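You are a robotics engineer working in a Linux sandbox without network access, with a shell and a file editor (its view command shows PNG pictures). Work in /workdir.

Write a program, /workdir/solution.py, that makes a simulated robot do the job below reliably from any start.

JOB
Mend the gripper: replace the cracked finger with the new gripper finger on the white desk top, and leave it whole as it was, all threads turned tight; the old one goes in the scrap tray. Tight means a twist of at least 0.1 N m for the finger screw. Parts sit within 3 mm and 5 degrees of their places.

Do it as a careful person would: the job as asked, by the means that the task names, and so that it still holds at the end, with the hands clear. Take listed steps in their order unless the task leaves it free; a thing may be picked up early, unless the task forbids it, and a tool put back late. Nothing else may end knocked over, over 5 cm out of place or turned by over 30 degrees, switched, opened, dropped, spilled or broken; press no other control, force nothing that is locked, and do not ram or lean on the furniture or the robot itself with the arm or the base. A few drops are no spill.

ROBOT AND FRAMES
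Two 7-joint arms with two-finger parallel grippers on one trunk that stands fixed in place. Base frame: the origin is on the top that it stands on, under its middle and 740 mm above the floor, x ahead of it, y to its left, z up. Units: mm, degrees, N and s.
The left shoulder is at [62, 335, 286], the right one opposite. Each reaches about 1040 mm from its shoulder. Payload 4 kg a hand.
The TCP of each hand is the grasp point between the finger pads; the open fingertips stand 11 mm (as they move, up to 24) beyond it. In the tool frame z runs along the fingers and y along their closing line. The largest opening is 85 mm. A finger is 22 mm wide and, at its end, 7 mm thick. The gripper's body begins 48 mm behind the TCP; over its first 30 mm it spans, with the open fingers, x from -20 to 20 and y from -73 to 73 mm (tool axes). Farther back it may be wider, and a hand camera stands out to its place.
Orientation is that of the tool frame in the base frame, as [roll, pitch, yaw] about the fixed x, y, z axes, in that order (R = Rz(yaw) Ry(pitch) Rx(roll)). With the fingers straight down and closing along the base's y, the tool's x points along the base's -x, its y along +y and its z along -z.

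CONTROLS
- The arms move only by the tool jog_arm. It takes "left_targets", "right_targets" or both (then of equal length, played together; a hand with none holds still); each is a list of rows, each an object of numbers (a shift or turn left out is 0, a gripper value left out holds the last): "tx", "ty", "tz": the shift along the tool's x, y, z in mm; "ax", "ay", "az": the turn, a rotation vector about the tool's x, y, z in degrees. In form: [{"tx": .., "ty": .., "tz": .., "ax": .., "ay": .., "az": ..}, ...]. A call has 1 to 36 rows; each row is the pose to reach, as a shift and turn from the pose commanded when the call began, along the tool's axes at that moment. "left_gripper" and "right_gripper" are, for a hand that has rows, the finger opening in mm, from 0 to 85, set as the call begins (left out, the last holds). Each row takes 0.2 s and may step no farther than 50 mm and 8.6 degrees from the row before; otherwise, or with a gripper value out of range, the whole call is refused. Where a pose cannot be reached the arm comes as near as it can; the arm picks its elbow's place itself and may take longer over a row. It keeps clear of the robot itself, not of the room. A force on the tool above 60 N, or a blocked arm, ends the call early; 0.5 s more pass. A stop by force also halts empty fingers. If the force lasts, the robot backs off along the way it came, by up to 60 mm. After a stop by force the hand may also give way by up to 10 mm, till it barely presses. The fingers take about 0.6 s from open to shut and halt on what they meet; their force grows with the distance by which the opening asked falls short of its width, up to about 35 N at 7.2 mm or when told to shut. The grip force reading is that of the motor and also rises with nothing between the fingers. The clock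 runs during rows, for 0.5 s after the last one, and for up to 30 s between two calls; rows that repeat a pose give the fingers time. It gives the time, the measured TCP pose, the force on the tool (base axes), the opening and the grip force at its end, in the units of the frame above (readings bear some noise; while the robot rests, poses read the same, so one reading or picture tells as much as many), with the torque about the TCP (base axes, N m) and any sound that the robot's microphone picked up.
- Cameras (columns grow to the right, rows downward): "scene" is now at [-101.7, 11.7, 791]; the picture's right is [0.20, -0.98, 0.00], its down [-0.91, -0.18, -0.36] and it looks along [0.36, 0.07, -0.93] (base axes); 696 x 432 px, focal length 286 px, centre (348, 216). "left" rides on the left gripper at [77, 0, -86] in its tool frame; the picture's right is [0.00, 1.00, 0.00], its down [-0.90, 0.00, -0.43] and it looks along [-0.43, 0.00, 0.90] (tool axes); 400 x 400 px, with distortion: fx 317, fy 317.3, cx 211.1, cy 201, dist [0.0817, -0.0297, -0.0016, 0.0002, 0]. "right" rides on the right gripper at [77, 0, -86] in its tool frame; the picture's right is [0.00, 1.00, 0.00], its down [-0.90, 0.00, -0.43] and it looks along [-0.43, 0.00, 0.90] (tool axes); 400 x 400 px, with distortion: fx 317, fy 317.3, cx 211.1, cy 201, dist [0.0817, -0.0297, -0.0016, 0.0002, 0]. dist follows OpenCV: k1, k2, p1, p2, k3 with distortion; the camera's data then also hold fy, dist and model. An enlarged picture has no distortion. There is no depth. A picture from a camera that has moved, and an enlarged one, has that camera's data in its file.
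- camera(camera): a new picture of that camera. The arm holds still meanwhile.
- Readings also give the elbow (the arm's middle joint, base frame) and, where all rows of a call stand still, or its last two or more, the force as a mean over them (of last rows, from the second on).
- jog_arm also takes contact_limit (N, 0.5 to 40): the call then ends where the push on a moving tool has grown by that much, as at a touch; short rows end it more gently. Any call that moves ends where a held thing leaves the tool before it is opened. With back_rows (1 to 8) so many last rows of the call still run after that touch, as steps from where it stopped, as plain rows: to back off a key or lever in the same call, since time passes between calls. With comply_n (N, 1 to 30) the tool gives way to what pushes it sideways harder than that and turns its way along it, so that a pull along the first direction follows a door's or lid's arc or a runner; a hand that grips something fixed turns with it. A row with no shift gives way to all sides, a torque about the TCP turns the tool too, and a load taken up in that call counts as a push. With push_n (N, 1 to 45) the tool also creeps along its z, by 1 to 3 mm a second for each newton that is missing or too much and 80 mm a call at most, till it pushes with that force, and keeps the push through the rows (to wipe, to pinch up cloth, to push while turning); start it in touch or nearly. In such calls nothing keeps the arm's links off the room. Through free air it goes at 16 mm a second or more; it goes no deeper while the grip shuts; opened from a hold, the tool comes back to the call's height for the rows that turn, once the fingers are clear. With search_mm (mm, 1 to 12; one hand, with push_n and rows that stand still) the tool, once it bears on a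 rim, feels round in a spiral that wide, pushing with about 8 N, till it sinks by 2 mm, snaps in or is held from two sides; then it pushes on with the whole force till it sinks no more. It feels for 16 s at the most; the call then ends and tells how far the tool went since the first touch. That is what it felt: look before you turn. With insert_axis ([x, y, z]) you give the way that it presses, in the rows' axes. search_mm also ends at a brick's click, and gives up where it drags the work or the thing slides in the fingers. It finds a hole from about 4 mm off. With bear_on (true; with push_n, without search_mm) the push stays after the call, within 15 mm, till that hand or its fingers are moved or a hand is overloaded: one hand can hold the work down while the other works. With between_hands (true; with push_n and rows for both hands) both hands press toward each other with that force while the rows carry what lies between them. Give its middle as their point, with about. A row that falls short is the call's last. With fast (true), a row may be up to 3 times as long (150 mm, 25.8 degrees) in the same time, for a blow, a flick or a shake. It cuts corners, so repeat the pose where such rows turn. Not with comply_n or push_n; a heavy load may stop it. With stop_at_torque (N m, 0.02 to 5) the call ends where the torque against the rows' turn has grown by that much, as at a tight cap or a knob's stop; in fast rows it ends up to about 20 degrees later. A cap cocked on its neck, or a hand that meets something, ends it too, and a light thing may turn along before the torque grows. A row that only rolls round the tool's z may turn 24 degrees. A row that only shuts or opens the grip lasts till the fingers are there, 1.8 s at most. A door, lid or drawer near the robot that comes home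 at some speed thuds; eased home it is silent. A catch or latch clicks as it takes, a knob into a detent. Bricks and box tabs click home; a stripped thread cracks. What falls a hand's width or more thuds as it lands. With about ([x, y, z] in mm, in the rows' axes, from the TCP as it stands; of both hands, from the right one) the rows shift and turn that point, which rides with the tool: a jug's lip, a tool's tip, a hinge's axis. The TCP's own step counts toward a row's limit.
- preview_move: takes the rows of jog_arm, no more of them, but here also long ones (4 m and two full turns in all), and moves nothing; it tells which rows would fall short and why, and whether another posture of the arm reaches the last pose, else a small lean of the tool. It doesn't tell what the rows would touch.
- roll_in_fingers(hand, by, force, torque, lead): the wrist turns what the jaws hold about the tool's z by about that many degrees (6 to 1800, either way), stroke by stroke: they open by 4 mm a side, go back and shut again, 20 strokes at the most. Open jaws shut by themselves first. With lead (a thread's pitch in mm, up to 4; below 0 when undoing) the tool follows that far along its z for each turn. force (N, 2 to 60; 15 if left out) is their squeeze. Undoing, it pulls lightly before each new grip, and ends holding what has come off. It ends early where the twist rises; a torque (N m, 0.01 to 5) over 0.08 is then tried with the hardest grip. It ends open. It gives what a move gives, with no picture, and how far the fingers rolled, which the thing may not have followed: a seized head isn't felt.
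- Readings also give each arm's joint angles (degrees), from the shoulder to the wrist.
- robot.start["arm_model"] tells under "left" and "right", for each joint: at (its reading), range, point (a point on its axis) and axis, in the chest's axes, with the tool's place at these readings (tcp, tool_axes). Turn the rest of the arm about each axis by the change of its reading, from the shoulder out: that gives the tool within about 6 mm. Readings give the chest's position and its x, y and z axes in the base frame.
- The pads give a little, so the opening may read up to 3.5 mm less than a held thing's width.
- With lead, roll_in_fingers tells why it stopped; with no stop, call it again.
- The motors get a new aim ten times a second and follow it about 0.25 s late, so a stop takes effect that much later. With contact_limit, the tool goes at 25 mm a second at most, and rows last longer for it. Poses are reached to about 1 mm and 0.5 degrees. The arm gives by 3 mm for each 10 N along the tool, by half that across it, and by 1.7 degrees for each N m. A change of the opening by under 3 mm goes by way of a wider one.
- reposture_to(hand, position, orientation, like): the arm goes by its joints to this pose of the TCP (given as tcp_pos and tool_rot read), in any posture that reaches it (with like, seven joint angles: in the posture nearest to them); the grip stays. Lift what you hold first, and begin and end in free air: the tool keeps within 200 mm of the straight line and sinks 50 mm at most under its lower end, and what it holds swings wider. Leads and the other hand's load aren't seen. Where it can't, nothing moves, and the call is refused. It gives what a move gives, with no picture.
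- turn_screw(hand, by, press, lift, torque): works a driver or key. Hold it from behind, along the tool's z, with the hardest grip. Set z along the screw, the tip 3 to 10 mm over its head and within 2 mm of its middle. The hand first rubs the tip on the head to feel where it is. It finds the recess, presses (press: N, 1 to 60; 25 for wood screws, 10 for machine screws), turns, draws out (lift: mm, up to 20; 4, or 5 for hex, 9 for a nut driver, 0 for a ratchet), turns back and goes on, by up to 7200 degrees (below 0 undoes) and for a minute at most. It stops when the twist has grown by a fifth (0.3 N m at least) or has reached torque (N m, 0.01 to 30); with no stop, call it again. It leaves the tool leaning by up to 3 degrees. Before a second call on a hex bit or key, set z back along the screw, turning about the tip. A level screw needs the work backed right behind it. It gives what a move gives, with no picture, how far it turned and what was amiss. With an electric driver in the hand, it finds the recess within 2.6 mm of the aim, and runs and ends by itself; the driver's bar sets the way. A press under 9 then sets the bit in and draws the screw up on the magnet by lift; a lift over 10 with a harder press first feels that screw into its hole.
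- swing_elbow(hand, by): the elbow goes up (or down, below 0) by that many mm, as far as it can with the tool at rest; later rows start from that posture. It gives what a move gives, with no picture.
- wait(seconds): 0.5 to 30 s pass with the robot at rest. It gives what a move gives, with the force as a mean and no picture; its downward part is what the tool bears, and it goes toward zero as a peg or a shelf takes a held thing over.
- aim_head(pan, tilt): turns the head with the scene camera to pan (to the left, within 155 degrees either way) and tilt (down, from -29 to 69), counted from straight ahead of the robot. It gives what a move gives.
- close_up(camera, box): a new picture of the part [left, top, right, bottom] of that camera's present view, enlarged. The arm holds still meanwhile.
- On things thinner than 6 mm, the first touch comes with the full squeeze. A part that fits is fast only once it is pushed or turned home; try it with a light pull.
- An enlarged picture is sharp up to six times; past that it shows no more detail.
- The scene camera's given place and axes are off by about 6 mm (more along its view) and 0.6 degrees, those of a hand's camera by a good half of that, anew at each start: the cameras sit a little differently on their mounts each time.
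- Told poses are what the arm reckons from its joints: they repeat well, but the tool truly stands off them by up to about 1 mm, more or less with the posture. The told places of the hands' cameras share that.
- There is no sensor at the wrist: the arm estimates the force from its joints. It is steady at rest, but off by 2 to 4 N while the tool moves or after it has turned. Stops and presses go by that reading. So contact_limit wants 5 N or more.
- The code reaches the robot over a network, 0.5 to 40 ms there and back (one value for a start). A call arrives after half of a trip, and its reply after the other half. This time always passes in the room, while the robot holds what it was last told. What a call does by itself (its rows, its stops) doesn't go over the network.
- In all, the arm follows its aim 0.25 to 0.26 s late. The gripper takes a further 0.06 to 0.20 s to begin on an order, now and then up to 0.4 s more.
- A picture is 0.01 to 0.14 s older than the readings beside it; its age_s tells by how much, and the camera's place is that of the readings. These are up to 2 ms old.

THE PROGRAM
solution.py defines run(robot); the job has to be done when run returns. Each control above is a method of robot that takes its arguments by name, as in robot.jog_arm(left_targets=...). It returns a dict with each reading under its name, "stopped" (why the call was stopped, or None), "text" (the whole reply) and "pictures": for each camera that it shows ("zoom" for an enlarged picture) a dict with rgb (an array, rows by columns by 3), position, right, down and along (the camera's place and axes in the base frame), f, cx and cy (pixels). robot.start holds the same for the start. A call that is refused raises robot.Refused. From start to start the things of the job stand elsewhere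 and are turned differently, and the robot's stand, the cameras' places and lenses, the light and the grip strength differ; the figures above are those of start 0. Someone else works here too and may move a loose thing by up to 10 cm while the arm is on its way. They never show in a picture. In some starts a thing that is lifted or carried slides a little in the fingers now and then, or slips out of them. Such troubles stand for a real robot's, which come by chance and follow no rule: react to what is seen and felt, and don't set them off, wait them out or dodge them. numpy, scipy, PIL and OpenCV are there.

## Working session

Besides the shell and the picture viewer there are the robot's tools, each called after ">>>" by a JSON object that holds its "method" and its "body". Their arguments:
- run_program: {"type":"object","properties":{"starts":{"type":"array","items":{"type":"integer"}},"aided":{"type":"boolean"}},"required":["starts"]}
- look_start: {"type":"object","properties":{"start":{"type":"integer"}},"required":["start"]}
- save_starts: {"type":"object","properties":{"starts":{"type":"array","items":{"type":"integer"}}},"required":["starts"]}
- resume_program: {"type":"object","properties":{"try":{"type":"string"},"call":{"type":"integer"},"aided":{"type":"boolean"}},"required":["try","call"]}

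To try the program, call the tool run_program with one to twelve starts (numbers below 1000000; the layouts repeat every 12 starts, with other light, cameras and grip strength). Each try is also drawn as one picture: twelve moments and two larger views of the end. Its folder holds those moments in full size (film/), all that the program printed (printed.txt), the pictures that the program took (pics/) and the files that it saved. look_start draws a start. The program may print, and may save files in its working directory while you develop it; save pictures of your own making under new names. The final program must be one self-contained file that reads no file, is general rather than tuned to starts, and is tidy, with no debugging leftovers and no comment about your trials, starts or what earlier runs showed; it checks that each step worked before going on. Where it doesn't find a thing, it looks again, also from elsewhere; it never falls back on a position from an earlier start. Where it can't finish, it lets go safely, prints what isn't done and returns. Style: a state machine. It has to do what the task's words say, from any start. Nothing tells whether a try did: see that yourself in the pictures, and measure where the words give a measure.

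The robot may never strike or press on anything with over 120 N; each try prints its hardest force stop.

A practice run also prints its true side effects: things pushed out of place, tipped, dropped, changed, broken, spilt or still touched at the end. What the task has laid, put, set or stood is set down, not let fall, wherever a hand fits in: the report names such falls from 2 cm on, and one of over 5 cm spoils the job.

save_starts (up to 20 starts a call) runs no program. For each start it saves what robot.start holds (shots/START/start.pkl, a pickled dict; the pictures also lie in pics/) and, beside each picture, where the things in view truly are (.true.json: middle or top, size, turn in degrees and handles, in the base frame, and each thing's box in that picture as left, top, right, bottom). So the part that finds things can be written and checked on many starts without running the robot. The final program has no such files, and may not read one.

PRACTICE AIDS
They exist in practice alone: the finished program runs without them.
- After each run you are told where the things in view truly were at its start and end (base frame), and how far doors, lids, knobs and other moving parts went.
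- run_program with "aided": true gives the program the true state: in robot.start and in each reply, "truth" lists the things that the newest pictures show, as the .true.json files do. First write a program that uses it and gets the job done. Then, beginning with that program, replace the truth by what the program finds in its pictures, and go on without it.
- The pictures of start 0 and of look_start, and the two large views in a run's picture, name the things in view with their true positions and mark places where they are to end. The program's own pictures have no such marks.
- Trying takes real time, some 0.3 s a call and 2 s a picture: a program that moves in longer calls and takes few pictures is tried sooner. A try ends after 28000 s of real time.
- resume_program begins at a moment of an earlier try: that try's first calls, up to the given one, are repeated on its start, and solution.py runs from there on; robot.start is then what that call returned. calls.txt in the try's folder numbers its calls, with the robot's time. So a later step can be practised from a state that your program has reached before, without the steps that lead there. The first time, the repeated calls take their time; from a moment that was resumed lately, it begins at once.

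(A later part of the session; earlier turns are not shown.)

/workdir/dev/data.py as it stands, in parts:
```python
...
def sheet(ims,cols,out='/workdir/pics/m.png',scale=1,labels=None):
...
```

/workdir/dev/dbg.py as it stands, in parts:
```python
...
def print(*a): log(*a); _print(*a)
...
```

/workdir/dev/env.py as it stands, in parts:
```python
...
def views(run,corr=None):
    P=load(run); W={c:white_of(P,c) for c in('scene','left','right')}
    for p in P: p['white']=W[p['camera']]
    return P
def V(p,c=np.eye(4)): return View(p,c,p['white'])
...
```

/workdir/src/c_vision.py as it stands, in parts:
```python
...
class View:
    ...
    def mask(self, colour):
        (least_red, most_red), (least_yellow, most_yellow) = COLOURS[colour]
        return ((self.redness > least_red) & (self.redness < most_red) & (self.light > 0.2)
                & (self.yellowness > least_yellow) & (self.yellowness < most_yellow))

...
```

```bash
cd /workdir; cat src/f_job.py
```

```text
# ---------------------------------------------------------------- the job

FINGER_BALLS = np.vstack([balls_along((-22, 0, 4), (22, 0, 4), 3, 14), [[-22, 0, 28, 15]]])
FINGER_OPEN, SCREW_OPEN = 38.0, 22.0        # openings with which a hand comes to these
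SCREW_BALLS = np.array([[0, 0, 32, 6.0]])
STANDING = SHANK - FOOT     # a loose screw's head stands so high over the foot
TIPPED = resting(FINGER, turn(x=42) @ FINGER_RESTS[-1])     # from here a finger sinks on its side
TRIES = 5


def finger_grasps():
    """(penalty, tool pose in a finger's frame) that takes its upright by the sides."""
    return [((lean / 28) ** 2 + azimuth / 360, shift(-25, 0, 60) @ turn(y=lean) @ downward((0, 0, 15), azimuth))
            for azimuth in (0, 180) for lean in (0, 15, -15, 30, -30, 45, 60)]


def lying_grasps():
    """The same for a fallen finger: by its corner from within and without, and by the faces of its upright."""
    for azimuth in (0, 180):
        yield 1, shift(-19, 0, 11) @ turn(y=45) @ downward((0, 0, FINGERTIP), azimuth)
        for lean in (-160, -132, -104):
            yield 1, shift(-24, 0, 8) @ turn(y=lean) @ downward((0, 0, 14), azimuth)
        yield 2, shift(18, 0, 4) @ turn(y=90) @ downward((0, 0, 14), azimuth)
        for roll in (-90, -55, -35, 35, 55, 90):
            yield 2, shift(-24.5, 0, 44) @ turn(x=roll) @ downward((0, 0, FINGERTIP - 2), azimuth + 90)


def fits(pose, grasp):
    """Whether the grasp comes from above and keeps the fingertips off the ground."""
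    at = pose @ grasp
    return at[2, 2] < -0.45 and apply(at, [(-11, 0, FINGERTIP), (11, 0, FINGERTIP)])[:, 2].min() > 0.5


def least(options):
    return min((each.cost for each in options), default=np.inf)


def pinches(index):
    """(penalty, tool pose in a finger's frame) that takes a loose screw by its head, clear of the upright."""
    return [(lean / 5 + azimuth / 180, frame(HOLES[index] + (aside, 0, rise)) @ turn(y=lean) @ downward((0, 0, FINGERTIP), azimuth))
            for azimuth in (0, 180) for lean, aside, rise in ((0, 3, 2), (12, 1, 4.1))]


def from_above(hand, at, opening, near, penalty=0.0, detail=None):
    """The way of a hand straight down to a pose."""
    return option(hand, [raised(at, 80), at], penalty, detail, opening=opening, load=NOTHING, near=near)


class Job:
    """The state machine. Each state does one step, checks it and returns the name of the next state."""

    def __init__(self, robot):
        self.bench = Bench(robot)
        self.driver = Screwdriver(self.bench)
        self.state = "rise"
        self.failures = Counter()
        self.grasp = None           # how the finger or screw in hand is held
        self.stopover = None        # where it is to be put down on its way, if anywhere
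        self.done = set()           # the states whose work is done
        self.undone, self.moved, self.tight = set(), set(), set()       # screws

    def run(self):
        while self.state != "done":
            try:
                self.state = getattr(self, self.state)()
            except Trouble as trouble:
                print(f"{self.state}: {trouble}")
                raise

    def holder(self, thing):
        return next((hand for hand in self.bench.hands if hand.held == thing), None)

    def decide(self):
        """Chooses the next step by what the hands hold and by what is done."""
        for thing, state in (("old finger", "scrap_old_finger"), ("new finger", "fit_new_finger"), ("screw", "set_screw")):
            if self.holder(thing):
                return state if self.stopover is None else "stop_over"
        steps = [("undo_screws", len(self.undone) == 2), ("take_old_finger", "scrap_old_finger" in self.done),
                 ("take_new_finger", "fit_new_finger" in self.done), ("align_new_finger", "align_new_finger" in self.done),
                 ("take_screw", len(self.moved) == 2), ("tighten_screws", len(self.tight) == 2), ("inspect", False)]
        state = next(state for state, done in steps if not done)
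        needs_driver = state in ("undo_screws", "tighten_screws")
        if self.driver.neck_grasp is not None:
            return "pass_driver" if needs_driver else "lay_driver"
        if not self.driver.hand and (needs_driver or self.driver.astray):
            return "pick_driver"
        return state

    def finished(self):
        self.done.add(self.state)
        return "decide"

    # getting to know the bench

    def rise(self):
        hands = self.bench.hands
        for hand in hands:
            hand.move(raised(hand.aim, max(0, hand.home[2, 3] - hand.aim[2, 3])))
        for hand in sorted(hands, key=lambda hand: -abs(hand.pose[1, 3])):
            hand.travel(hand.home, hand.plan([hand.home])[1][0])
        return "survey"

    def survey(self):
        bench = self.bench
        bench.link.call("aim_head", pan=0, tilt=69)
        panorama = bench.panorama()
        for eye in bench.eyes.values():
            eye.wide()
        for thing in ("seat", "tray", "new finger", "screwdriver"):
            if thing not in bench.places:
                bench.search(thing, panorama)
        return "calibrate"

    def calibrate(self):
        bench = self.bench
        for hand in sorted(bench.hands, key=lambda hand: norm(bench.places["screwdriver"][:3, 3] - hand.arm.shoulder)):
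            if hand not in bench.seats:
                bench.calibrate(hand)
        if not bench.seats:
            raise Trouble("no hand reaches the cracked finger")
        return "decide"

    # the screwdriver

    def pick_driver(self):
        places = self.bench.places
        chores = [list(self.new_finger_ways(places["new finger"])),
                  [way for _, place in self.tray_places(places["tray"])
                   for way in self.transfers(place, pinches(1), SCREW_OPEN, ["tray"])]]

        def effort(worker):
            """Of the work at the screws, and of having to free this hand in between."""
            needed = any(least(way for way in ways if way.hand is not worker) > least(ways) + BUSY for ways in chores)
            return least(self.driver.work_options(worker)) + (BUSY if needed and not self.moved else 0)

        self.driver.pick_up([(effort(hand), hand.other) for hand in self.bench.seats])
        return "decide"

    def pass_driver(self):
        self.driver.pass_on()
        return "decide"

    def pass_driver_back(self):
        self.driver.pass_back()
        return "lay_driver"

    def lay_driver(self):
        self.driver.lay_down()
        return "decide"

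    def undo_screws(self):
        self.driver.measure()
        for index in sorted({0, 1} - self.undone):
            self.driver.undo(index)
            self.undone.add(index)
        return "decide"

    def tighten_screws(self):
        self.driver.measure()
        for index, until in ((1, LOOSE - 2), (0, -np.inf), (1, -np.inf)):
            if index not in self.tight and self.driver.heights[index] > until and self.driver.run_in(index, until):
                self.tight.add(index)
        return "decide"

    # the fingers

    def at_seat(self, hand, grasp, opening):
        return from_above(hand, self.bench.seats[hand] @ grasp, opening, ["seat"])

    def picks(self, pose, grasps, opening, near):
        """The ways to take up a thing that has this pose."""
        for hand, (penalty, grasp) in itertools.product(self.bench.hands, grasps):
            at = pose @ grasp
            if fits(pose, grasp):
                pick = option(hand, [at @ shift(z=-130), at, raised(at, 80)], penalty + hand.busy, grasp,
                              opening=opening, load=NOTHING, near=near)
                if np.isfinite(pick.cost):
                    yield pick

    def transfers(self, pose, grasps, opening, near):
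        """Those of the ways to take it up that also serve to put it on the seat."""
        for pick in self.picks(pose, grasps, opening, near):
            if pick.hand in self.bench.seats:
                yield pick._replace(cost=pick.cost + self.at_seat(pick.hand, pick.detail, opening).cost)

    def tray_places(self, tray):
        """(cost of fetching its screws, pose) of the ways for the old finger to stand in the tray."""
        places = [level((*tray[:2, 3], TRAY_FLOOR), yaw) for yaw in range(0, 360, 30)]
        return [(least(self.transfers(place, pinches(1), SCREW_OPEN, ["tray", "old finger"])), place) for place in places]

    def stopovers(self, thing, pose, onward):
        """The ways to put a finger elsewhere on the desk, so that onward has a way from there, or soon will."""
        grasps = [*finger_grasps(), *lying_grasps()]
        righting = [(penalty, grasp) for penalty, grasp in grasps if fits(np.eye(4), grasp)]
        picks = list(self.picks(pose, grasps, FINGER_OPEN, [thing, "tray"]))
        lying = max(FINGER_RESTS, key=lambda rest: rest[2, :3] @ pose[2, :3])
        prospects = [(FINGER_RESTS[0], lambda place: least(onward(place))), (TIPPED, lambda place: 40),
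                     (lying, lambda place: 20 + least(self.picks(place, righting, FINGER_OPEN, [thing])))]
        for spot, yaw, (rest, prospect) in itertools.product(self.bench.free_spots(pose[:3, 3]), range(0, 360, 45), prospects):
            place = level(spot, yaw) @ rest
            ways = [pick._replace(cost=pick.cost + from_above(pick.hand, place @ pick.detail, FINGER_OPEN, [thing]).cost)
                    for pick in picks if fits(place, pick.detail)]
            if np.isfinite(least(ways)):
                best = cheapest(ways, "the desk")
                yield best._replace(cost=best.cost + prospect(place) + distance(pose, place) / 150, detail=(best.detail, place))

    def take_finger(self, thing, hand, pose, grasp):
        hand.move(pose @ grasp @ shift(z=-28))
        hand.move(pose @ grasp, step=14)
        hand.take(thing, (19, 27) if abs(grasp[1, 1]) > 0.5 else (6, 16), moved_balls(inverse(grasp), FINGER_BALLS))
        self.grasp = grasp

    def set_down(self, hand, at):
        """Lowers the held finger until it bears, and lets it go; returns how far above its aim it stood."""
        hand.move(raised(at, 14), step=25)
        short = hand.press(raised(at, -2), 10) - 2
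        hand.move(raised(hand.pose, -0.5))
        hand.release(FINGER_OPEN)
        hand.move(at @ shift(z=-60))
        return short

    def take_old_finger(self):
        bench = self.bench
        places = self.tray_places(bench.places["tray"])
        options = []
        for hand, (penalty, grasp) in itertools.product(bench.seats, finger_grasps()):
            here = self.at_seat(hand, grasp, FINGER_OPEN)
            there = min(from_above(hand, place @ grasp, FINGER_OPEN, ["tray"], cost).cost for cost, place in places)
            options.append(here._replace(cost=here.cost + there + penalty + hand.busy, detail=grasp))
        best = cheapest(options, "the cracked finger")
        hand, grasp, at = best.hand, best.detail, best.poses[1]
        if hand.held:
            return "pass_driver_back"
        hand.go(best.poses[0], best.joints)
        hand.release(FINGER_OPEN)
        self.take_finger("old finger", hand, bench.seats[hand], grasp)
        if hand.press(raised(at, 14), 12) > 4:
            hand.move(at, step=3)
            hand.release(FINGER_OPEN)
            self.undone.clear()
            raise Trouble("a screw still holds the cracked finger")
        hand.move(raised(at, 80), step=20)
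        return "scrap_old_finger"

    def scrap_old_finger(self):
        bench, hand = self.bench, self.holder("old finger")

        def options(tray):
            for cost, place in self.tray_places(tray):
                at = place @ self.grasp
                yield option(hand, [raised(at, 200), raised(at, 60), at], cost + distance(hand.pose, at) / 200, place,
                             load=NOTHING, near=["tray"])

        best = bench.approach("tray", options, carrying=True)
        place = level((*bench.places["tray"][:2, 3], TRAY_FLOOR), heading(best.detail[:3, 0]))
        print("short", self.set_down(hand, place @ self.grasp))
        bench.note("old finger", place)
        return self.finished()

    def sight_foot(self, hand, pose, rise, width, leeway):
        """Looks at a finger's two holes or screws from above; returns their places and how clear they are."""
        middles = HOLES + (0, 0, rise)
        options = [option(hand, [above], distance(hand.pose, above) / 100 + lean / 12)
                   for azimuth in (-100, -50, 0, 50, 100) for lean in (0, 12)
                   for above in [pose @ turn(y=lean) @ downward((9, 0, 112), azimuth)]]
        best = cheapest(options, "look at the finger")
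        hand.go(best.poses[0], best.joints)
        view = self.bench.view(hand, apply(pose, middles.mean(0)), 24 + leeway)
        return find_circles(view, pose, middles, width, leeway)

    def take_loose_finger(self, thing, onward):
        """Lifts a finger off the desk: for its goal if onward has a way there, else for a stopover."""
        bench = self.bench

        def options(pose):
            direct = [each._replace(detail=(each.detail, None)) for each in onward(pose) if pose[2, 2] > 0.99]
            return direct if np.isfinite(least(direct)) else self.stopovers(thing, pose, onward)

        best = bench.approach(thing, options, FINGER_OPEN)
        if best.hand.held:
            return "pass_driver_back"
        hand, (grasp, self.stopover), seen = best.hand, best.detail, bench.places[thing]
        hand.move(seen @ grasp @ shift(z=-70))
        if not bench.spot(thing, bench.view(hand, apply(seen, (0, 0, 30)), 60)) or distance(seen, bench.places[thing]) > 12:
            raise Trouble(f"the {thing} has been moved")
        self.take_finger(thing, hand, bench.places[thing], grasp)
        bench.lifted(thing)
        hand.move(raised(hand.aim, 80), step=20)
        return "decide"

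    def stop_over(self):
        hand = self.holder("new finger") or self.holder("old finger")
        thing, at = hand.held, self.stopover @ self.grasp
        there = cheapest([from_above(hand, at, FINGER_OPEN, [thing])], "the desk")
        hand.go(there.poses[0], there.joints)
        self.set_down(hand, at)
        self.bench.note(thing, self.stopover)
        self.stopover = None
        return "decide"

    def new_finger_ways(self, pose):
        return self.transfers(pose, finger_grasps(), FINGER_OPEN, ["new finger"])

    def take_new_finger(self):
        return self.take_loose_finger("new finger", self.new_finger_ways)

    def fit_new_finger(self):
        hand = self.holder("new finger")
        there = cheapest([self.at_seat(hand, self.grasp, FINGER_OPEN)], "the seat")
        hand.go(there.poses[0], there.joints)
        print("short", self.set_down(hand, there.poses[1]))
        return self.finished()

    def align_new_finger(self):
        best = cheapest([from_above(hand, seat @ grasp, FINGER_OPEN, ["seat"], penalty + hand.busy, grasp)
                         for hand, seat in self.bench.seats.items() for penalty, grasp in finger_grasps()], "the new finger")
        hand, grasp = best.hand, best.detail
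        if hand.held:
            return "pass_driver_back"
        seat = self.bench.seats[hand]
        for _ in range(6):
            holes, clearness = self.sight_foot(hand, seat, 0, HOLE_WIDTH, 5)
            print("holes", apply(inverse(seat), holes) - HOLES, clearness)
            if clearness.min() < 0.2:
                raise Trouble("the new finger's holes are not to be seen")
            if norm(holes - apply(seat, HOLES)).max() < 0.6:
                return self.finished()
            finger = level(holes.mean(0), heading(holes[0] - holes[1])) @ frame(-HOLES.mean(0))
            hand.travel(raised(finger @ grasp, 40), best.joints[0])
            hand.release(FINGER_OPEN)
            self.take_finger("new finger", hand, finger, grasp)
            held = inverse(finger) @ hand.pose
            hand.move(raised(seat @ held, 2))
            hand.press(raised(seat @ held, -1.5), 10)
            hand.release(FINGER_OPEN)
            hand.move(raised(hand.aim, 40))
        raise Trouble("the new finger does not come to lie over the threads")

    # the screws

    def take_screw(self):
        bench = self.bench
        index = min({0, 1} - self.moved)
        best = bench.approach("old finger", lambda pose: self.transfers(pose, pinches(index), SCREW_OPEN, ["old finger", "tray"]),
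                              SCREW_OPEN)
        if best.hand.held:
            return "pass_driver_back"
        hand, grasp, finger = best.hand, best.detail, bench.places["old finger"]
        heads, clearness = self.sight_foot(hand, finger, STANDING + HEAD_RIM, HEAD_WIDTH, 4)
        print("heads", apply(inverse(finger), heads) - HOLES, clearness)
        if clearness[index] < 0.25:
            raise Trouble("a screw is missing from the old finger")
        offset = heads[index] - apply(finger, HOLES[index] + (0, 0, STANDING + HEAD_RIM))
        at = frame(offset) @ finger @ grasp
        hand.travel(raised(at, 80), best.joints[2])
        hand.move(raised(at, 16))
        hand.move(at, step=6)
        hand.take("screw", (6, 13), SCREW_BALLS)
        self.grasp = grasp @ shift(x=difference(at, hand.pose)[0][0])
        hand.move(raised(hand.aim, 16), step=8)
        hand.move(raised(at, 80), step=25)
        return "set_screw"

    def set_screw(self):
        hand, index = self.holder("screw"), min({0, 1} - self.moved)
        there = cheapest([self.at_seat(hand, self.grasp, SCREW_OPEN)], "the seat")
        hand.go(there.poses[0], there.joints)
        at = there.poses[1]
        hand.move(raised(at, 14), step=25)
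        for across, along in ((0, 0), (0, 0.9), (0, -0.9), (0.8, 0), (-0.8, 0), (0, 1.8), (0, -1.8), (0, 2.7), (0, -2.7)):
            aim = at @ shift(along, across)
            hand.move(raised(aim, FOOT + 2.5))
            short = hand.press(raised(aim, FOOT - 3), 9)
            print("try", along, across, short)
            if short < 1.4:
                break
        else:
            raise Trouble("the screw does not find its hole")
        print("in", hand.press(raised(aim, -2), 9) - 2)
        hand.move(hand.pose)
        hand.release(SCREW_OPEN)
        hand.move(raised(aim, 90))
        self.moved.add(index)
        self.driver.heights[index] = LOOSE
        return "decide"

    def inspect(self):
        if self.driver.hand:
            return "pass_driver_back"
        for hand in self.bench.hands:
            hand.park(hand.other.body())
        return "done"


def run(robot):
    Job(robot).run()
```

```bash
cd /workdir; for f in dbg rec snap spy env sub p1 p2 p3 t1; do echo "#### $f"; cat dev/$f.py; done; ls runs | tail -20; ls dev; ls runs/041_start47 runs/041_start47/pics
```

```text
#### dbg

# ---- development only
np.set_printoptions(precision=2,suppress=True,linewidth=190)
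_call=Link.call
_print=print
def log(*a):
    with open('log.txt','a') as f: _print(*a,file=f)
def print(*a): log(*a); _print(*a)
def _logged(self,control,**k):
    self.n=getattr(self,'n',0)+1
    try: o=_call(self,control,**k)
    except Trouble as t:
        self.n-=1; print('   REFUSED',control,t); raise
    h=k.get('hand') or ('left' if 'left_targets' in k else 'right' if 'right_targets' in k else None)
    if control=='preview_move': log(self.n,control,o['text'][:300]); return o
    if h and h+'_tcp_pos' in o:
        extra=[l for l in o['text'].split('\n') if not any(l.startswith(p) for p in('left_','right_','time_s','chest','head pan','truth','left joints','right joints','stopped in'))]
        log(' ',self.n,control[:5],'t',o['time_s'],h[0],o[h+'_tcp_pos'],o[h+'_tool_rot'],'F',o[h+'_wrist_force'],'op',o[h+'_opening'],o[h+'_grasp_force'],'q',[round(x) for x in o[h+'_joint angles']],('like '+str([round(x) for x in k['like']])) if 'like' in k else '','STOP '+o['stopped'][:110] if o['stopped'] else '',extra or '')
    else: log(' ',self.n,control,k.get('camera',''),'t',o.get('time_s'))
    return o
Link.call=_logged
def truth(link,name): return [t for t in link.readings.get('truth',[]) if name in t['name']]
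#### rec

# ---- recording of pictures with the truth (development only)
import pickle
_rec=[]
_call2=Link.call
def _recorded(self,control,**k):
    o=_call2(self,control,**k)
    if control in('close_up','camera'):
        key='zoom' if control=='close_up' else k['camera']; p=dict(o['pictures'][key])
        p['png']=cv2.imencode('.png',p.pop('rgb')[...,::-1])[1].tobytes()
        p.update(tag=getattr(self,'tag',''),camera=k['camera'],control=control,truth=o.get('truth'),n=getattr(self,'n',0),
                 readings={a:b for a,b in self.readings.items() if a.startswith(('left_','right_','time'))})
        with open('rec.pkl','ab') as f: pickle.dump(p,f)
    return o
Link.call=_recorded
#### snap

# ---- snapshots for resume_program (development only)
import pickle,io,base64,zlib,traceback,time as _time
class _P(pickle.Pickler):
    def persistent_id(s,o):
        if o is s.robot: return 'robot'
        if isinstance(o,type) and globals().get(o.__name__) is o and o.__module__==Hand.__module__: return o.__name__
class _U(pickle.Unpickler):
    def persistent_load(s,k): return s.robot if k=='robot' else globals()[k]
def _snap(job):
    L=job.bench.link; L.readings.pop('pictures',None); f=io.BytesIO(); p=_P(f); p.robot=L.robot; p.dump(job)
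    open('snap_%04d_%s.pkl'%(getattr(L,'n',0),job.state),'wb').write(f.getvalue())
def _wrap(name):
    f=getattr(Job,name)
    def g(self):
        L=self.bench.link
        if self.state==name:
            print('== %s call %d t %.0f cpu %.0f'%(name,getattr(L,'n',0),L.readings['time_s'],_time.process_time())); L.tag=name; _snap(self)
            if name in STOP_AT: return 'done'
        return f(self)
    setattr(Job,name,g)
STOP_AT=(); RESUME=None; PATCH=None
for _n,_f in list(vars(Job).items()):
    if callable(_f) and getattr(_f,'__code__',None) and _f.__code__.co_argcount==1 and _n not in('run','decide','finished') and not _n.startswith('_'): _wrap(_n)
def run(robot):
    if RESUME:
        u=_U(io.BytesIO(zlib.decompress(base64.b64decode(RESUME)))); u.robot=robot; job=u.load(); job.bench.link.readings.update(robot.start)
    else: job=Job(robot)
    if PATCH: PATCH(job)
    try: job.run()
    except Exception: print(traceback.format_exc()[-900:])
    print('end call',job.bench.link.n,'t',job.bench.link.readings['time_s'])
#### spy

# ---- logs of inner results (development only)
def _spy(cls,name,show):
    f=getattr(cls,name)
    def g(self,*a,**k):
        r=f(self,*a,**k)
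        try: show(self,r,*a,**k)
        except Exception as e: log('spy',name,repr(e))
        return r
    setattr(cls,name,g)
def _pp(p): return '%s yaw %.1f tilt %.0f'%(p[:3,3].round(1),heading(p[:3,0]),np.degrees(np.arccos(np.clip(p[2,2],-1,1))))
_spy(Bench,'candidates',lambda s,r,thing,view: log('CAND',thing,[(round(float(a),2),_pp(b)) for a,b in r[:3]]))
_spy(Bench,'calibrate',lambda s,r,h: print('CAL',h.name,_pp(s.seats[h]) if h in s.seats else None,np.r_[difference(np.eye(4),s.eyes[h].correction)]))
_spy(Screwdriver,'measure',lambda s,r: print('TIP',s.tip,'azimuth',s.azimuth))
_spy(Screwdriver,'aim_at',lambda s,r,i: print('AIM',i,apply(inverse(s.bench.seats[s.hand]),s.place)-HOLES[i]))
_spy(Screwdriver,'stroke',lambda s,r,i,*a,**k: log('STROKE h %.2f'%s.heights[i],'stop',r,'swing %.0f'%wrap(heading(s.hand.pose[:3,0])-s.azimuth),'torque',s.hand.reading('wrist_torque'),'tip',s.tip,'place',apply(inverse(s.bench.seats[s.hand]),s.place)-HOLES[i],'room %.0f'%s.hand.elbow_room(s.hand.joints)))
_spy(Screwdriver,'set_in',lambda s,r,*a: log('IN',s.tip_offset(s.hand.pose),'aim',s.tip_offset(s.hand.aim)))
_spy(Screwdriver,'meeting',lambda s,r,*a: log('MEET',r[0].cost,r[1].cost,r[0].poses[1][:3,3],r[1].poses[1][:3,2]))
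_spy(Hand,'press',lambda s,r,*a: log('PRESS short %.2f'%r))
#### env
import sys; sys.path.insert(0,'/workdir/dev')
import glob as _g
for _f in sorted(_g.glob('/workdir/src/*.py')): exec(compile(open(_f).read(),_f,'exec'))
from data import *
np.set_printoptions(precision=2,suppress=True,linewidth=190)
def tool(p,h=None):
    h=h or p['camera']; r=p['readings']; return frame(r[h+'_tcp_pos'],Rotation.from_euler('xyz',r[h+'_tool_rot'],degrees=True).as_matrix())
def white_of(P,cam):
    W=[]
    for p in P:
        if p['camera']==cam and p['f']<400:
            rgb=p['rgb'].reshape(-1,3).astype(np.float32)+4; b=rgb[rgb[:,1]>=np.percentile(rgb[:,1],70)]; W.append(np.median(b/b[:,1:2],axis=0))
    return np.median(W,axis=0) if W else np.float32([1.05,1,0.9])
def views(run,corr=None):
    P=load(run); W={c:white_of(P,c) for c in('scene','left','right')}
    for p in P: p['white']=W[p['camera']]
    return P
def V(p,c=np.eye(4)): return View(p,c,p['white'])
def snapshot(path):
    import io
    class R:
        start=pickle.load(open('/workdir/shots/1/start.pkl','rb'))
    class U(pickle.Unpickler):
        def persistent_load(s,k): return R if k=='robot' else globals()[k]
    return U(open(_g.glob('/workdir/runs/'+path)[0],'rb')).load()
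#### sub
def sub(path,a,b):
    path='/workdir/src/'+path if '/' not in path else path
    s=open(path).read(); assert s.count(a)==1,(path,a,s.count(a)); open(path,'w').write(s.replace(a,b))
#### p1
exec(open('/workdir/dev/env.py').read())
import time
class Fake:
    start=pickle.load(open('/workdir/shots/1/start.pkl','rb'))
def bench_for(k):
    J=Job(Fake); b=J.bench; C,N,Dr,H,T=LAYOUTS[k]
    b.note('seat',level((*C[:2],74),C[2])); b.note('new finger',level((*N[:2],0),N[2])); b.note('tray',level((*T[:2],0),T[2]))
    b.note('screwdriver',level((*Dr[:2],13),Dr[2])@shift(-12)@turn(y=3)@shift(-90))
    for h in b.hands:
        b.seats[h]=b.places['seat']; b.link.readings[h.name+'_joint angles']=h.plan([h.home])[1][0]
    return J,b
if __name__=='__main__':
  for k in range(12):
    J,b=bench_for(k); d=J.driver; t=time.time()
    W={h.name:min(d.work_options(h),key=lambda o:o.cost) for h in b.hands}; P={h.name:min(d.desk_options(h,b.places['screwdriver']),key=lambda o:o.cost) for h in b.hands}
    A=min(b.hands,key=lambda h:P[h.name].cost+W[h.other.name].cost)
    print(k,'work',{n:(round(o.cost,1),round(o.detail)) for n,o in W.items()},'pick',{n:round(o.cost,1) for n,o in P.items()},A.name,difference(downward((0,0,0),0),P[A.name].detail)[1].round(),round(time.time()-t,1),end=' ')
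    try:
        t=time.time(); n,r=d.meeting(A,P[A.name].detail); print('meet',round(n.cost,1),round(r.cost,1),n.poses[1][:3,3].round(),r.poses[1][:3,2],round(time.time()-t,1))
    except Trouble as e: print(e)
#### p2
exec(open('/workdir/dev/p1.py').read().split("if __name__")[0])
import sys
def why(h,b,poses,opening,load=NOTHING,ignore=()):
    joints=h.arm.postures(np.array(poses)); st=h.arm.strain(joints).max(0)+np.repeat(SWIVELS**2*2,4)
    cost,j=h.plan(poses,opening=opening,load=load,near=ignore)
    if not np.isfinite(cost): j=joints[:,np.argmin(st)]
    tb=h.tool_balls(opening,load); c,r=h.arm.balls(j,tb)
    out=[]
    normals,offsets=b.room.free_ground()
    H=c[...,2]; outside=(c[...,:2]@normals.T-offsets).max(-1)
    G={'funnel':np.maximum(H-LOW_ROOM,0.9*(95+0.45*H-outside)),'desk':H+25,'sides':np.minimum(c[...,1]-b.room.sides[0],b.room.sides[1]-c[...,1])}
    for n,boxes in list(b.room.things.items())+[('mastb',MAST_BOXES)]:
        if n in ignore: continue
        for i,(pose,half) in enumerate(boxes): G[n+str(i)]=norm(np.maximum(np.abs(apply(inverse(pose),c))-half,0))
    for n,balls in (('mast',MAST_BALLS),('ocol',h.other.arm.column),('oup',h.other.arm.upright),('own',h.arm.column)):
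        G[n]=(norm(c[...,None,:]-balls[:,:3])-balls[:,3]).min(-1)
    G['own'][...,:8]=999
    L=sorted(((g-r).min(),n,np.unravel_index((g-r).argmin(),g.shape)) for n,g in G.items())[:3]
    return 'cost %.1f strain %.1f'%(cost,h.arm.strain(j).max()),[(np.round(float(g)),n,tuple(map(int,i))) for g,n,i in L],j[-1].round()
if __name__=='__main__':
  for k in (3,5,6,7,9,2):
    J,b=bench_for(k); d=J.driver
    for h in b.hands:
        os=sorted(d.desk_options(h,b.places['screwdriver']),key=lambda o:o.cost)
        for o in os[:1]+[next(d.desk_options(h,b.places['screwdriver']))]:
            print(k,h.name,difference(downward((0,0,0),0),o.detail)[1].round(),round(o.cost,1),*why(h,b,o.poses,46,ignore=['screwdriver']))
#### p3
exec(open('/workdir/dev/p2.py').read().split("if __name__=='__main__':\n  for k in (3")[0])
exec(open('/workdir/dev/v5.py').read().split("import sys")[1].split("if __name__")[0])
def L(g): return 'az%d lean %d'%(0 if g[1,1]<0 else 180,round(np.degrees(np.arctan2(-g[0,2],-g[2,2]))))
if __name__=='__main__':
  for k in range(12):
    J,b=bench_for(k); t=time.time()
    if k in(2,3): del b.seats[b.hands[1]]
    d=J.driver; W={}
    d.pick_up=lambda P: W.update({h.other:c+least(d.desk_options(h,b.places['screwdriver'])) for c,h in P})
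    J.pick_driver()
    w=min(W,key=W.get); w.held='screwdriver'; b.lifted('screwdriver')
    places=J.tray_places(b.places['tray']); options=[]
    for hand,(penalty,grasp) in itertools.product(b.seats,finger_grasps()):
        here=J.at_seat(hand,grasp,FINGER_OPEN); there,pl=min(((from_above(hand,place@grasp,FINGER_OPEN,['tray'],cost).cost,place) for cost,place in places),key=lambda x:x[0])
        options.append(here._replace(cost=here.cost+there+penalty+hand.busy,detail=(grasp,pl)))
    o=min(options,key=lambda o:o.cost)
    n=min(J.new_finger_ways(b.places['new finger']),key=lambda o:o.cost,default=None)
    b.note('old finger',o.detail[1])
    S=[min(J.transfers(o.detail[1],pinches(i),SCREW_OPEN,['old finger','tray']),key=lambda o:o.cost) for i in (0,1)]
    f=lambda o,g=None:'%s %.1f %s'%(o.hand.name[0],o.cost,L(o.detail if g is None else g)) if o else None
    print(k,'worker',w.name[0],{h.name[0]:round(float(c),1) for h,c in W.items()},'| old',f(o,o.detail[0]),'yaw %d'%heading(o.detail[1][:3,0]),'| new',f(n),'| screws',f(S[0]),f(S[1]),round(time.time()-t,1))
    if k==7:
        b.bare=find_bare(pano('038_start43')); t=time.time()
        o=min(J.stopovers('new finger',b.places['new finger'],J.new_finger_ways),key=lambda o:o.cost); print('   stop',f(o,o.detail[0]),o.detail[1][:3,3],heading(o.detail[1][:3,0]),time.time()-t)
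#### t1
exec(open('/workdir/dev/env.py').read())
import re,sys
def calls(run):
    out=[]
    for l in open(f'/workdir/runs/{run}/log.txt'):
        m=re.match(r'\s+(\d+) (\w+) t ([\d.]+) (\w) (\[.*?\]) (\[.*?\]) F (\[.*?\])',l)
        if m: out.append(('call',int(m[1]),frame(eval(m[5]),Rotation.from_euler('xyz',eval(m[6]),degrees=True).as_matrix()),np.array(eval(m[7])),m[4]))
        elif l.startswith(('TIP','AIM','STROKE','CAL')): out.append((l.split()[0],l))
    return out
def vec(l): return np.array(re.search(r'\[(.*?)\]',l)[1].split(),float)
for run in sys.argv[1:]:
    C=calls(run); seats={}; tip=None; place=None; rows=[]
    def flush():
        if rows:
            R=np.array(rows); print('  start: mean',R[:,:2].mean(0),'sd',R[:,:2].std(0),' end: mean',R[:,3:5].mean(0),'sd',R[:,3:5].std(0))
            for r in R:
                if r[2]-r[5]>1.6 or r[5]>np.median(R[:,5])+3 or 1 in (len(R)<12,): print('     ',r)
        rows.clear()
    for i,c in enumerate(C):
        if c[0]=='CAL' and 'None' not in c[1]: seats[c[1].split()[1][0]]=level(vec(c[1]),float(c[1].split('yaw')[1].split()[0]))
        if c[0]=='TIP': tip=vec(c[1]); h=C[i-1][4]
        if c[0]=='AIM': flush(); place=apply(seats[h],HOLES[int(c[1].split()[1])]+vec(c[1])); print(run,c[1].strip(),place)
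        if c[0]=='STROKE': rows.append(np.r_[apply(C[i-2][2],tip)-place,apply(C[i-1][2],tip)-place])
    flush()
036_start30
036_start31
036_start32
036_start33
036_start34
036_start35
037_start37
037_start39
037_start43
037_start47
038_start37
038_start39
038_start43
038_start47
039_start37
039_start39
039_start43
039_start47
040_start47
041_start47
data.py
dbg.py
e1.py
e10.py
e11.py
e12.py
e13.py
e14.py
e15.py
e16.py
e17.py
e18.py
e19.py
e2.py
e20.py
e21.py
e3.py
e4.py
e5.py
e6.py
e7.py
e8.py
e9.py
env.py
g1.py
g2.py
g3.py
k1.py
k2.py
lib.py
mk.sh
mkdev.sh
p1.py
p2.py
p3.py
rec.py
res.py
snap.py
spy.py
sub.py
t1.py
v1.py
v2.py
v3.py
v4.py
v4.sh
v5.py
runs/041_start47:
calls.txt
film
film.png
log.txt
pics
printed.txt
rec.pkl
snap_0213_take_old_finger.pkl
snap_0222_scrap_old_finger.pkl
snap_0230_take_new_finger.pkl
solution.py

runs/041_start47/pics:
267_zoom.json
267_zoom.png
275_zoom.json
275_zoom.png
279_zoom.json
279_zoom.png
280_zoom.json
280_zoom.png
281_zoom.json
281_zoom.png
282_zoom.json
282_zoom.png
283_zoom.json
283_zoom.png
286_zoom.json
286_zoom.png
288_zoom.json
288_zoom.png
289_zoom.json
289_zoom.png
290_zoom.json
290_zoom.png
291_zoom.json
291_zoom.png
292_zoom.json
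292_zoom.png
295_zoom.json
295_zoom.png
298_zoom.json
298_zoom.png
299_zoom.json
299_zoom.png
300_zoom.json
300_zoom.png
301_zoom.json
301_zoom.png
302_zoom.json
302_zoom.png
305_zoom.json
305_zoom.png
307_zoom.json
307_zoom.png
308_zoom.json
308_zoom.png
309_zoom.json
309_zoom.png
310_zoom.json
310_zoom.png
311_zoom.json
311_zoom.png
314_zoom.json
314_zoom.png
317_zoom.json
317_zoom.png
318_zoom.json
318_zoom.png
319_zoom.json
319_zoom.png
320_zoom.json
320_zoom.png
321_zoom.json
321_zoom.png
324_zoom.json
324_zoom.png
326_zoom.json
326_zoom.png
327_zoom.json
327_zoom.png
328_zoom.json
328_zoom.png
329_zoom.json
329_zoom.png
330_zoom.json
330_zoom.png
```

```bash
cd /workdir; cat dev/data.py; grep -n "CAND\|== " runs/041_start47/log.txt | head -30; cat > /tmp/a.py <<'E'
exec(open('/workdir/dev/env.py').read())
P=views('041_start47')
for i,p in enumerate(P[:14]): print(i,p['n'],p['camera'],p['tag'],p['f'],p['rgb'].shape)
E
python3 /tmp/a.py
```

```text
import pickle,glob,cv2,numpy as np
LAYOUTS=[((110,69,90),(174,-121,86),(191,181,179),(248,50,54),(44,-176,39)),
((190,-69,-90),(44,112,-66),(209,-229,-33),(91,-64,-70),(213,232,-92)),
((190,-269,-90),(116,-109,-176),(189,-438,-2),(82,-191,-54),(246,14,-85)),
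((190,-269,-90),(309,-158,-145),(110,-446,-23),(76,-143,-81),(211,25,62)),
((190,-169,-90),(113,12,-32),(261,-330,-7),(13,-127,-108),(238,148,-106)),
((190,-69,-90),(79,186,-1),(239,-158,26),(69,-147,-59),(242,201,-80)),
((190,-169,-90),(126,57,-124),(226,-271,-25),(19,-166,-121),(253,94,113)),
((140,-119,-90),(83,78,-1),(91,-221,4),(12,-115,-110),(208,186,-101)),
((410,169,90),(530,-202,33),(408,358,-173),(564,54,64),(370,-132,91)),
((190,-69,-90),(98,194,15),(210,-186,-13),(91,98,-104),(243,173,-105)),
((110,69,90),(193,-88,64),(233,220,-148),(266,-21,93),(41,-184,-178)),
((110,69,90),(222,-95,-131),(226,225,161),(244,67,103),(53,-170,95))]   # cracked, new, driver, holder, tray
def load(run):
    out=[]
    with open(f'/workdir/runs/{run}/rec.pkl','rb') as f:
        while True:
            try: p=pickle.load(f)
            except EOFError: break
            p['rgb']=np.ascontiguousarray(cv2.imdecode(np.frombuffer(p.pop('png'),np.uint8),1)[...,::-1]); p['run']=run; p['layout']=int(run.split('start')[1])%12; out.append(p)
    return out
def runs(pat='03[56]_*'): return sorted((r.split('/')[-2] for r in glob.glob(f'/workdir/runs/{pat}/rec.pkl')),key=lambda r:(int(r.split('start')[1])%12,r))
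def sheet(ims,cols,out='/workdir/pics/m.png',scale=1,labels=None):
    ims=[np.ascontiguousarray(i) if i.ndim==3 else np.dstack([i]*3) for i in ims]
    if scale!=1: ims=[cv2.resize(i,None,fx=scale,fy=scale,interpolation=cv2.INTER_AREA if scale<1 else cv2.INTER_CUBIC) for i in ims]
    h=max(i.shape[0] for i in ims); w=max(i.shape[1] for i in ims); W=np.zeros((h*((len(ims)+cols-1)//cols),w*cols,3),np.uint8)
    for k,i in enumerate(ims):
        i=i.copy()
        if labels: cv2.putText(i,str(labels[k]),(2,12),0,.4,(0,255,255))
        W[k//cols*h:k//cols*h+i.shape[0],k%cols*w:k%cols*w+i.shape[1]]=i
    cv2.imwrite(out,W[...,::-1])
1:== take_old_finger call 213 t 478 cpu 1
12:== scrap_old_finger call 222 t 495 cpu 2
16:CAND tray [(0.98, '[  52.  -171.1    0. ] yaw 95.3 tilt 0')]
24:== take_new_finger call 230 t 511 cpu 3
28:CAND new finger [(0.77, '[ 214.4 -105.     0. ] yaw -129.9 tilt 0')]
36:CAND new finger [(0.97, '[ 220.6 -105.6    0. ] yaw -128.5 tilt 0')]
40:CAND new finger [(0.78, '[ 214.4 -104.8    0. ] yaw -130.6 tilt 0')]
47:CAND new finger [(0.97, '[ 220.9 -105.3    0. ] yaw -128.4 tilt 0')]
51:CAND new finger [(0.78, '[ 209.8 -111.4    0. ] yaw -129.2 tilt 0')]
58:CAND new finger [(0.97, '[ 220.9 -105.4    0. ] yaw -129.2 tilt 0')]
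62:CAND new finger [(0.78, '[ 209.  -110.7    0. ] yaw -131.1 tilt 0')]
69:CAND new finger [(0.97, '[ 220.9 -105.4    0. ] yaw -128.7 tilt 0')]
73:CAND new finger [(0.78, '[ 209.  -110.6    0. ] yaw -131.3 tilt 0')]
80:CAND new finger [(0.97, '[ 220.9 -105.4    0. ] yaw -128.9 tilt 0')]
84:CAND new finger [(0.78, '[ 208.9 -111.     0. ] yaw -130.7 tilt 0')]
91:CAND new finger [(0.97, '[ 220.7 -105.5    0. ] yaw -128.8 tilt 0')]
0 225 left scrap_old_finger 325.5 (400, 400, 3)
1 233 left take_new_finger 325.5 (400, 400, 3)
2 236 scene take_new_finger 354.5 (432, 696, 3)
3 237 scene take_new_finger 969.2 (432, 696, 3)
4 238 scene take_new_finger 975.4 (432, 696, 3)
5 239 scene take_new_finger 969.2 (432, 696, 3)
6 240 scene take_new_finger 975.4 (432, 696, 3)
7 243 left take_new_finger 325.5 (400, 400, 3)
8 245 scene take_new_finger 354.5 (432, 696, 3)
9 246 scene take_new_finger 969.2 (432, 696, 3)
10 247 scene take_new_finger 975.4 (432, 696, 3)
11 248 scene take_new_finger 969.2 (432, 696, 3)
12 249 scene take_new_finger 975.4 (432, 696, 3)
13 252 left take_new_finger 325.5 (400, 400, 3)
```

```bash
cd /workdir; cat > /tmp/a.py <<'E'
exec(open('/workdir/dev/env.py').read())
P=views('041_start47')
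ims=[]
for i in (1,7,13):
    v=V(P[i]); ims+= [P[i]['rgb'], (v.mask('orange')*255).astype(np.uint8)]
sheet(ims,4,scale=1)
print([t for t in P[1]['truth']] if P[1]['truth'] else None)
E
python3 /tmp/a.py
```

```text
[{'name': 'gripper finger', 'centre': [222.0, -95.0, 35.0], 'size': [64.0, 24.0, 70.0], 'yaw': -131.0, 'tilt': 0, 'foot_top_z': [0.0, 70.0]}, {'name': 'gripper finger', 'centre': [110.0, -29.0, 109.0], 'size': [64.0, 24.0, 70.0], 'yaw': -90.0, 'tilt': 0, 'foot_top_z': [74.0, 144.0]}, {'name': 'finger screw', 'centre': [110.0, -27.0, 77.0], 'size': [11.0, 11.0, 17.0], 'yaw': 90.0, 'tilt': 0, 'foot_top_z': [69.0, 86.0]}, {'name': 'finger screw', 'centre': [110.0, -49.0, 77.0], 'size': [11.0, 11.0, 17.0], 'yaw': 90.0, 'tilt': 0, 'foot_top_z': [69.0, 86.0]}, {'name': 'finger screw', 'centre': [54.0, -170.0, 13.0], 'size': [11.0, 11.0, 17.0], 'yaw': 83.0, 'tilt': 0, 'foot_top_z': [4.0, 21.0]}, {'name': 'finger screw', 'centre': [35.0, -181.0, 13.0], 'size': [11.0, 11.0, 17.0], 'yaw': -4.0, 'tilt': 0, 'foot_top_z': [4.0, 21.0]}, {'name': 'cracked finger', 'centre': [53.0, -171.0, 39.0], 'size': [64.0, 24.0, 70.0], 'yaw': -150.0, 'tilt': 0, 'foot_top_z': [4.0, 74.0]}, {'name': 'scrap tray', 'top': [53.0, -170.0, 4.0], 'size': [132.0, 102.0], 'yaw': 95.0}, {'name': 'cross screwdriver', 'centre': [294.0, -330.0, 417.0], 'size': [204.0, 34.0, 31.0], 'yaw': 179.0, 'tilt': 85, 'foot_top_z': [314.0, 520.0], 'handles': [[300.0, -330.0, 473.0]]}, {'name': 'screw holder', 'centre': [244.0, 67.0, 7.0], 'size': [80.0, 44.0, 13.0], 'yaw': 103.0, 'tilt': 0, 'foot_top_z': [0.0, 13.0]}, {'name': 'scrap tray', 'centre': [53.0, -170.0, 14.0], 'size': [140.0, 110.0, 28.0], 'yaw': 95.0, 'tilt': 0, 'foot_top_z': [0.0, 28.0]}, {'name': 'leaflet', 'centre': [-179.0, 32.0, 133.0], 'size':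 [420.0, 193.0, 265.0], 'yaw': 90.0, 'tilt': 0, 'foot_top_z': [0.0, 265.0]}]
```

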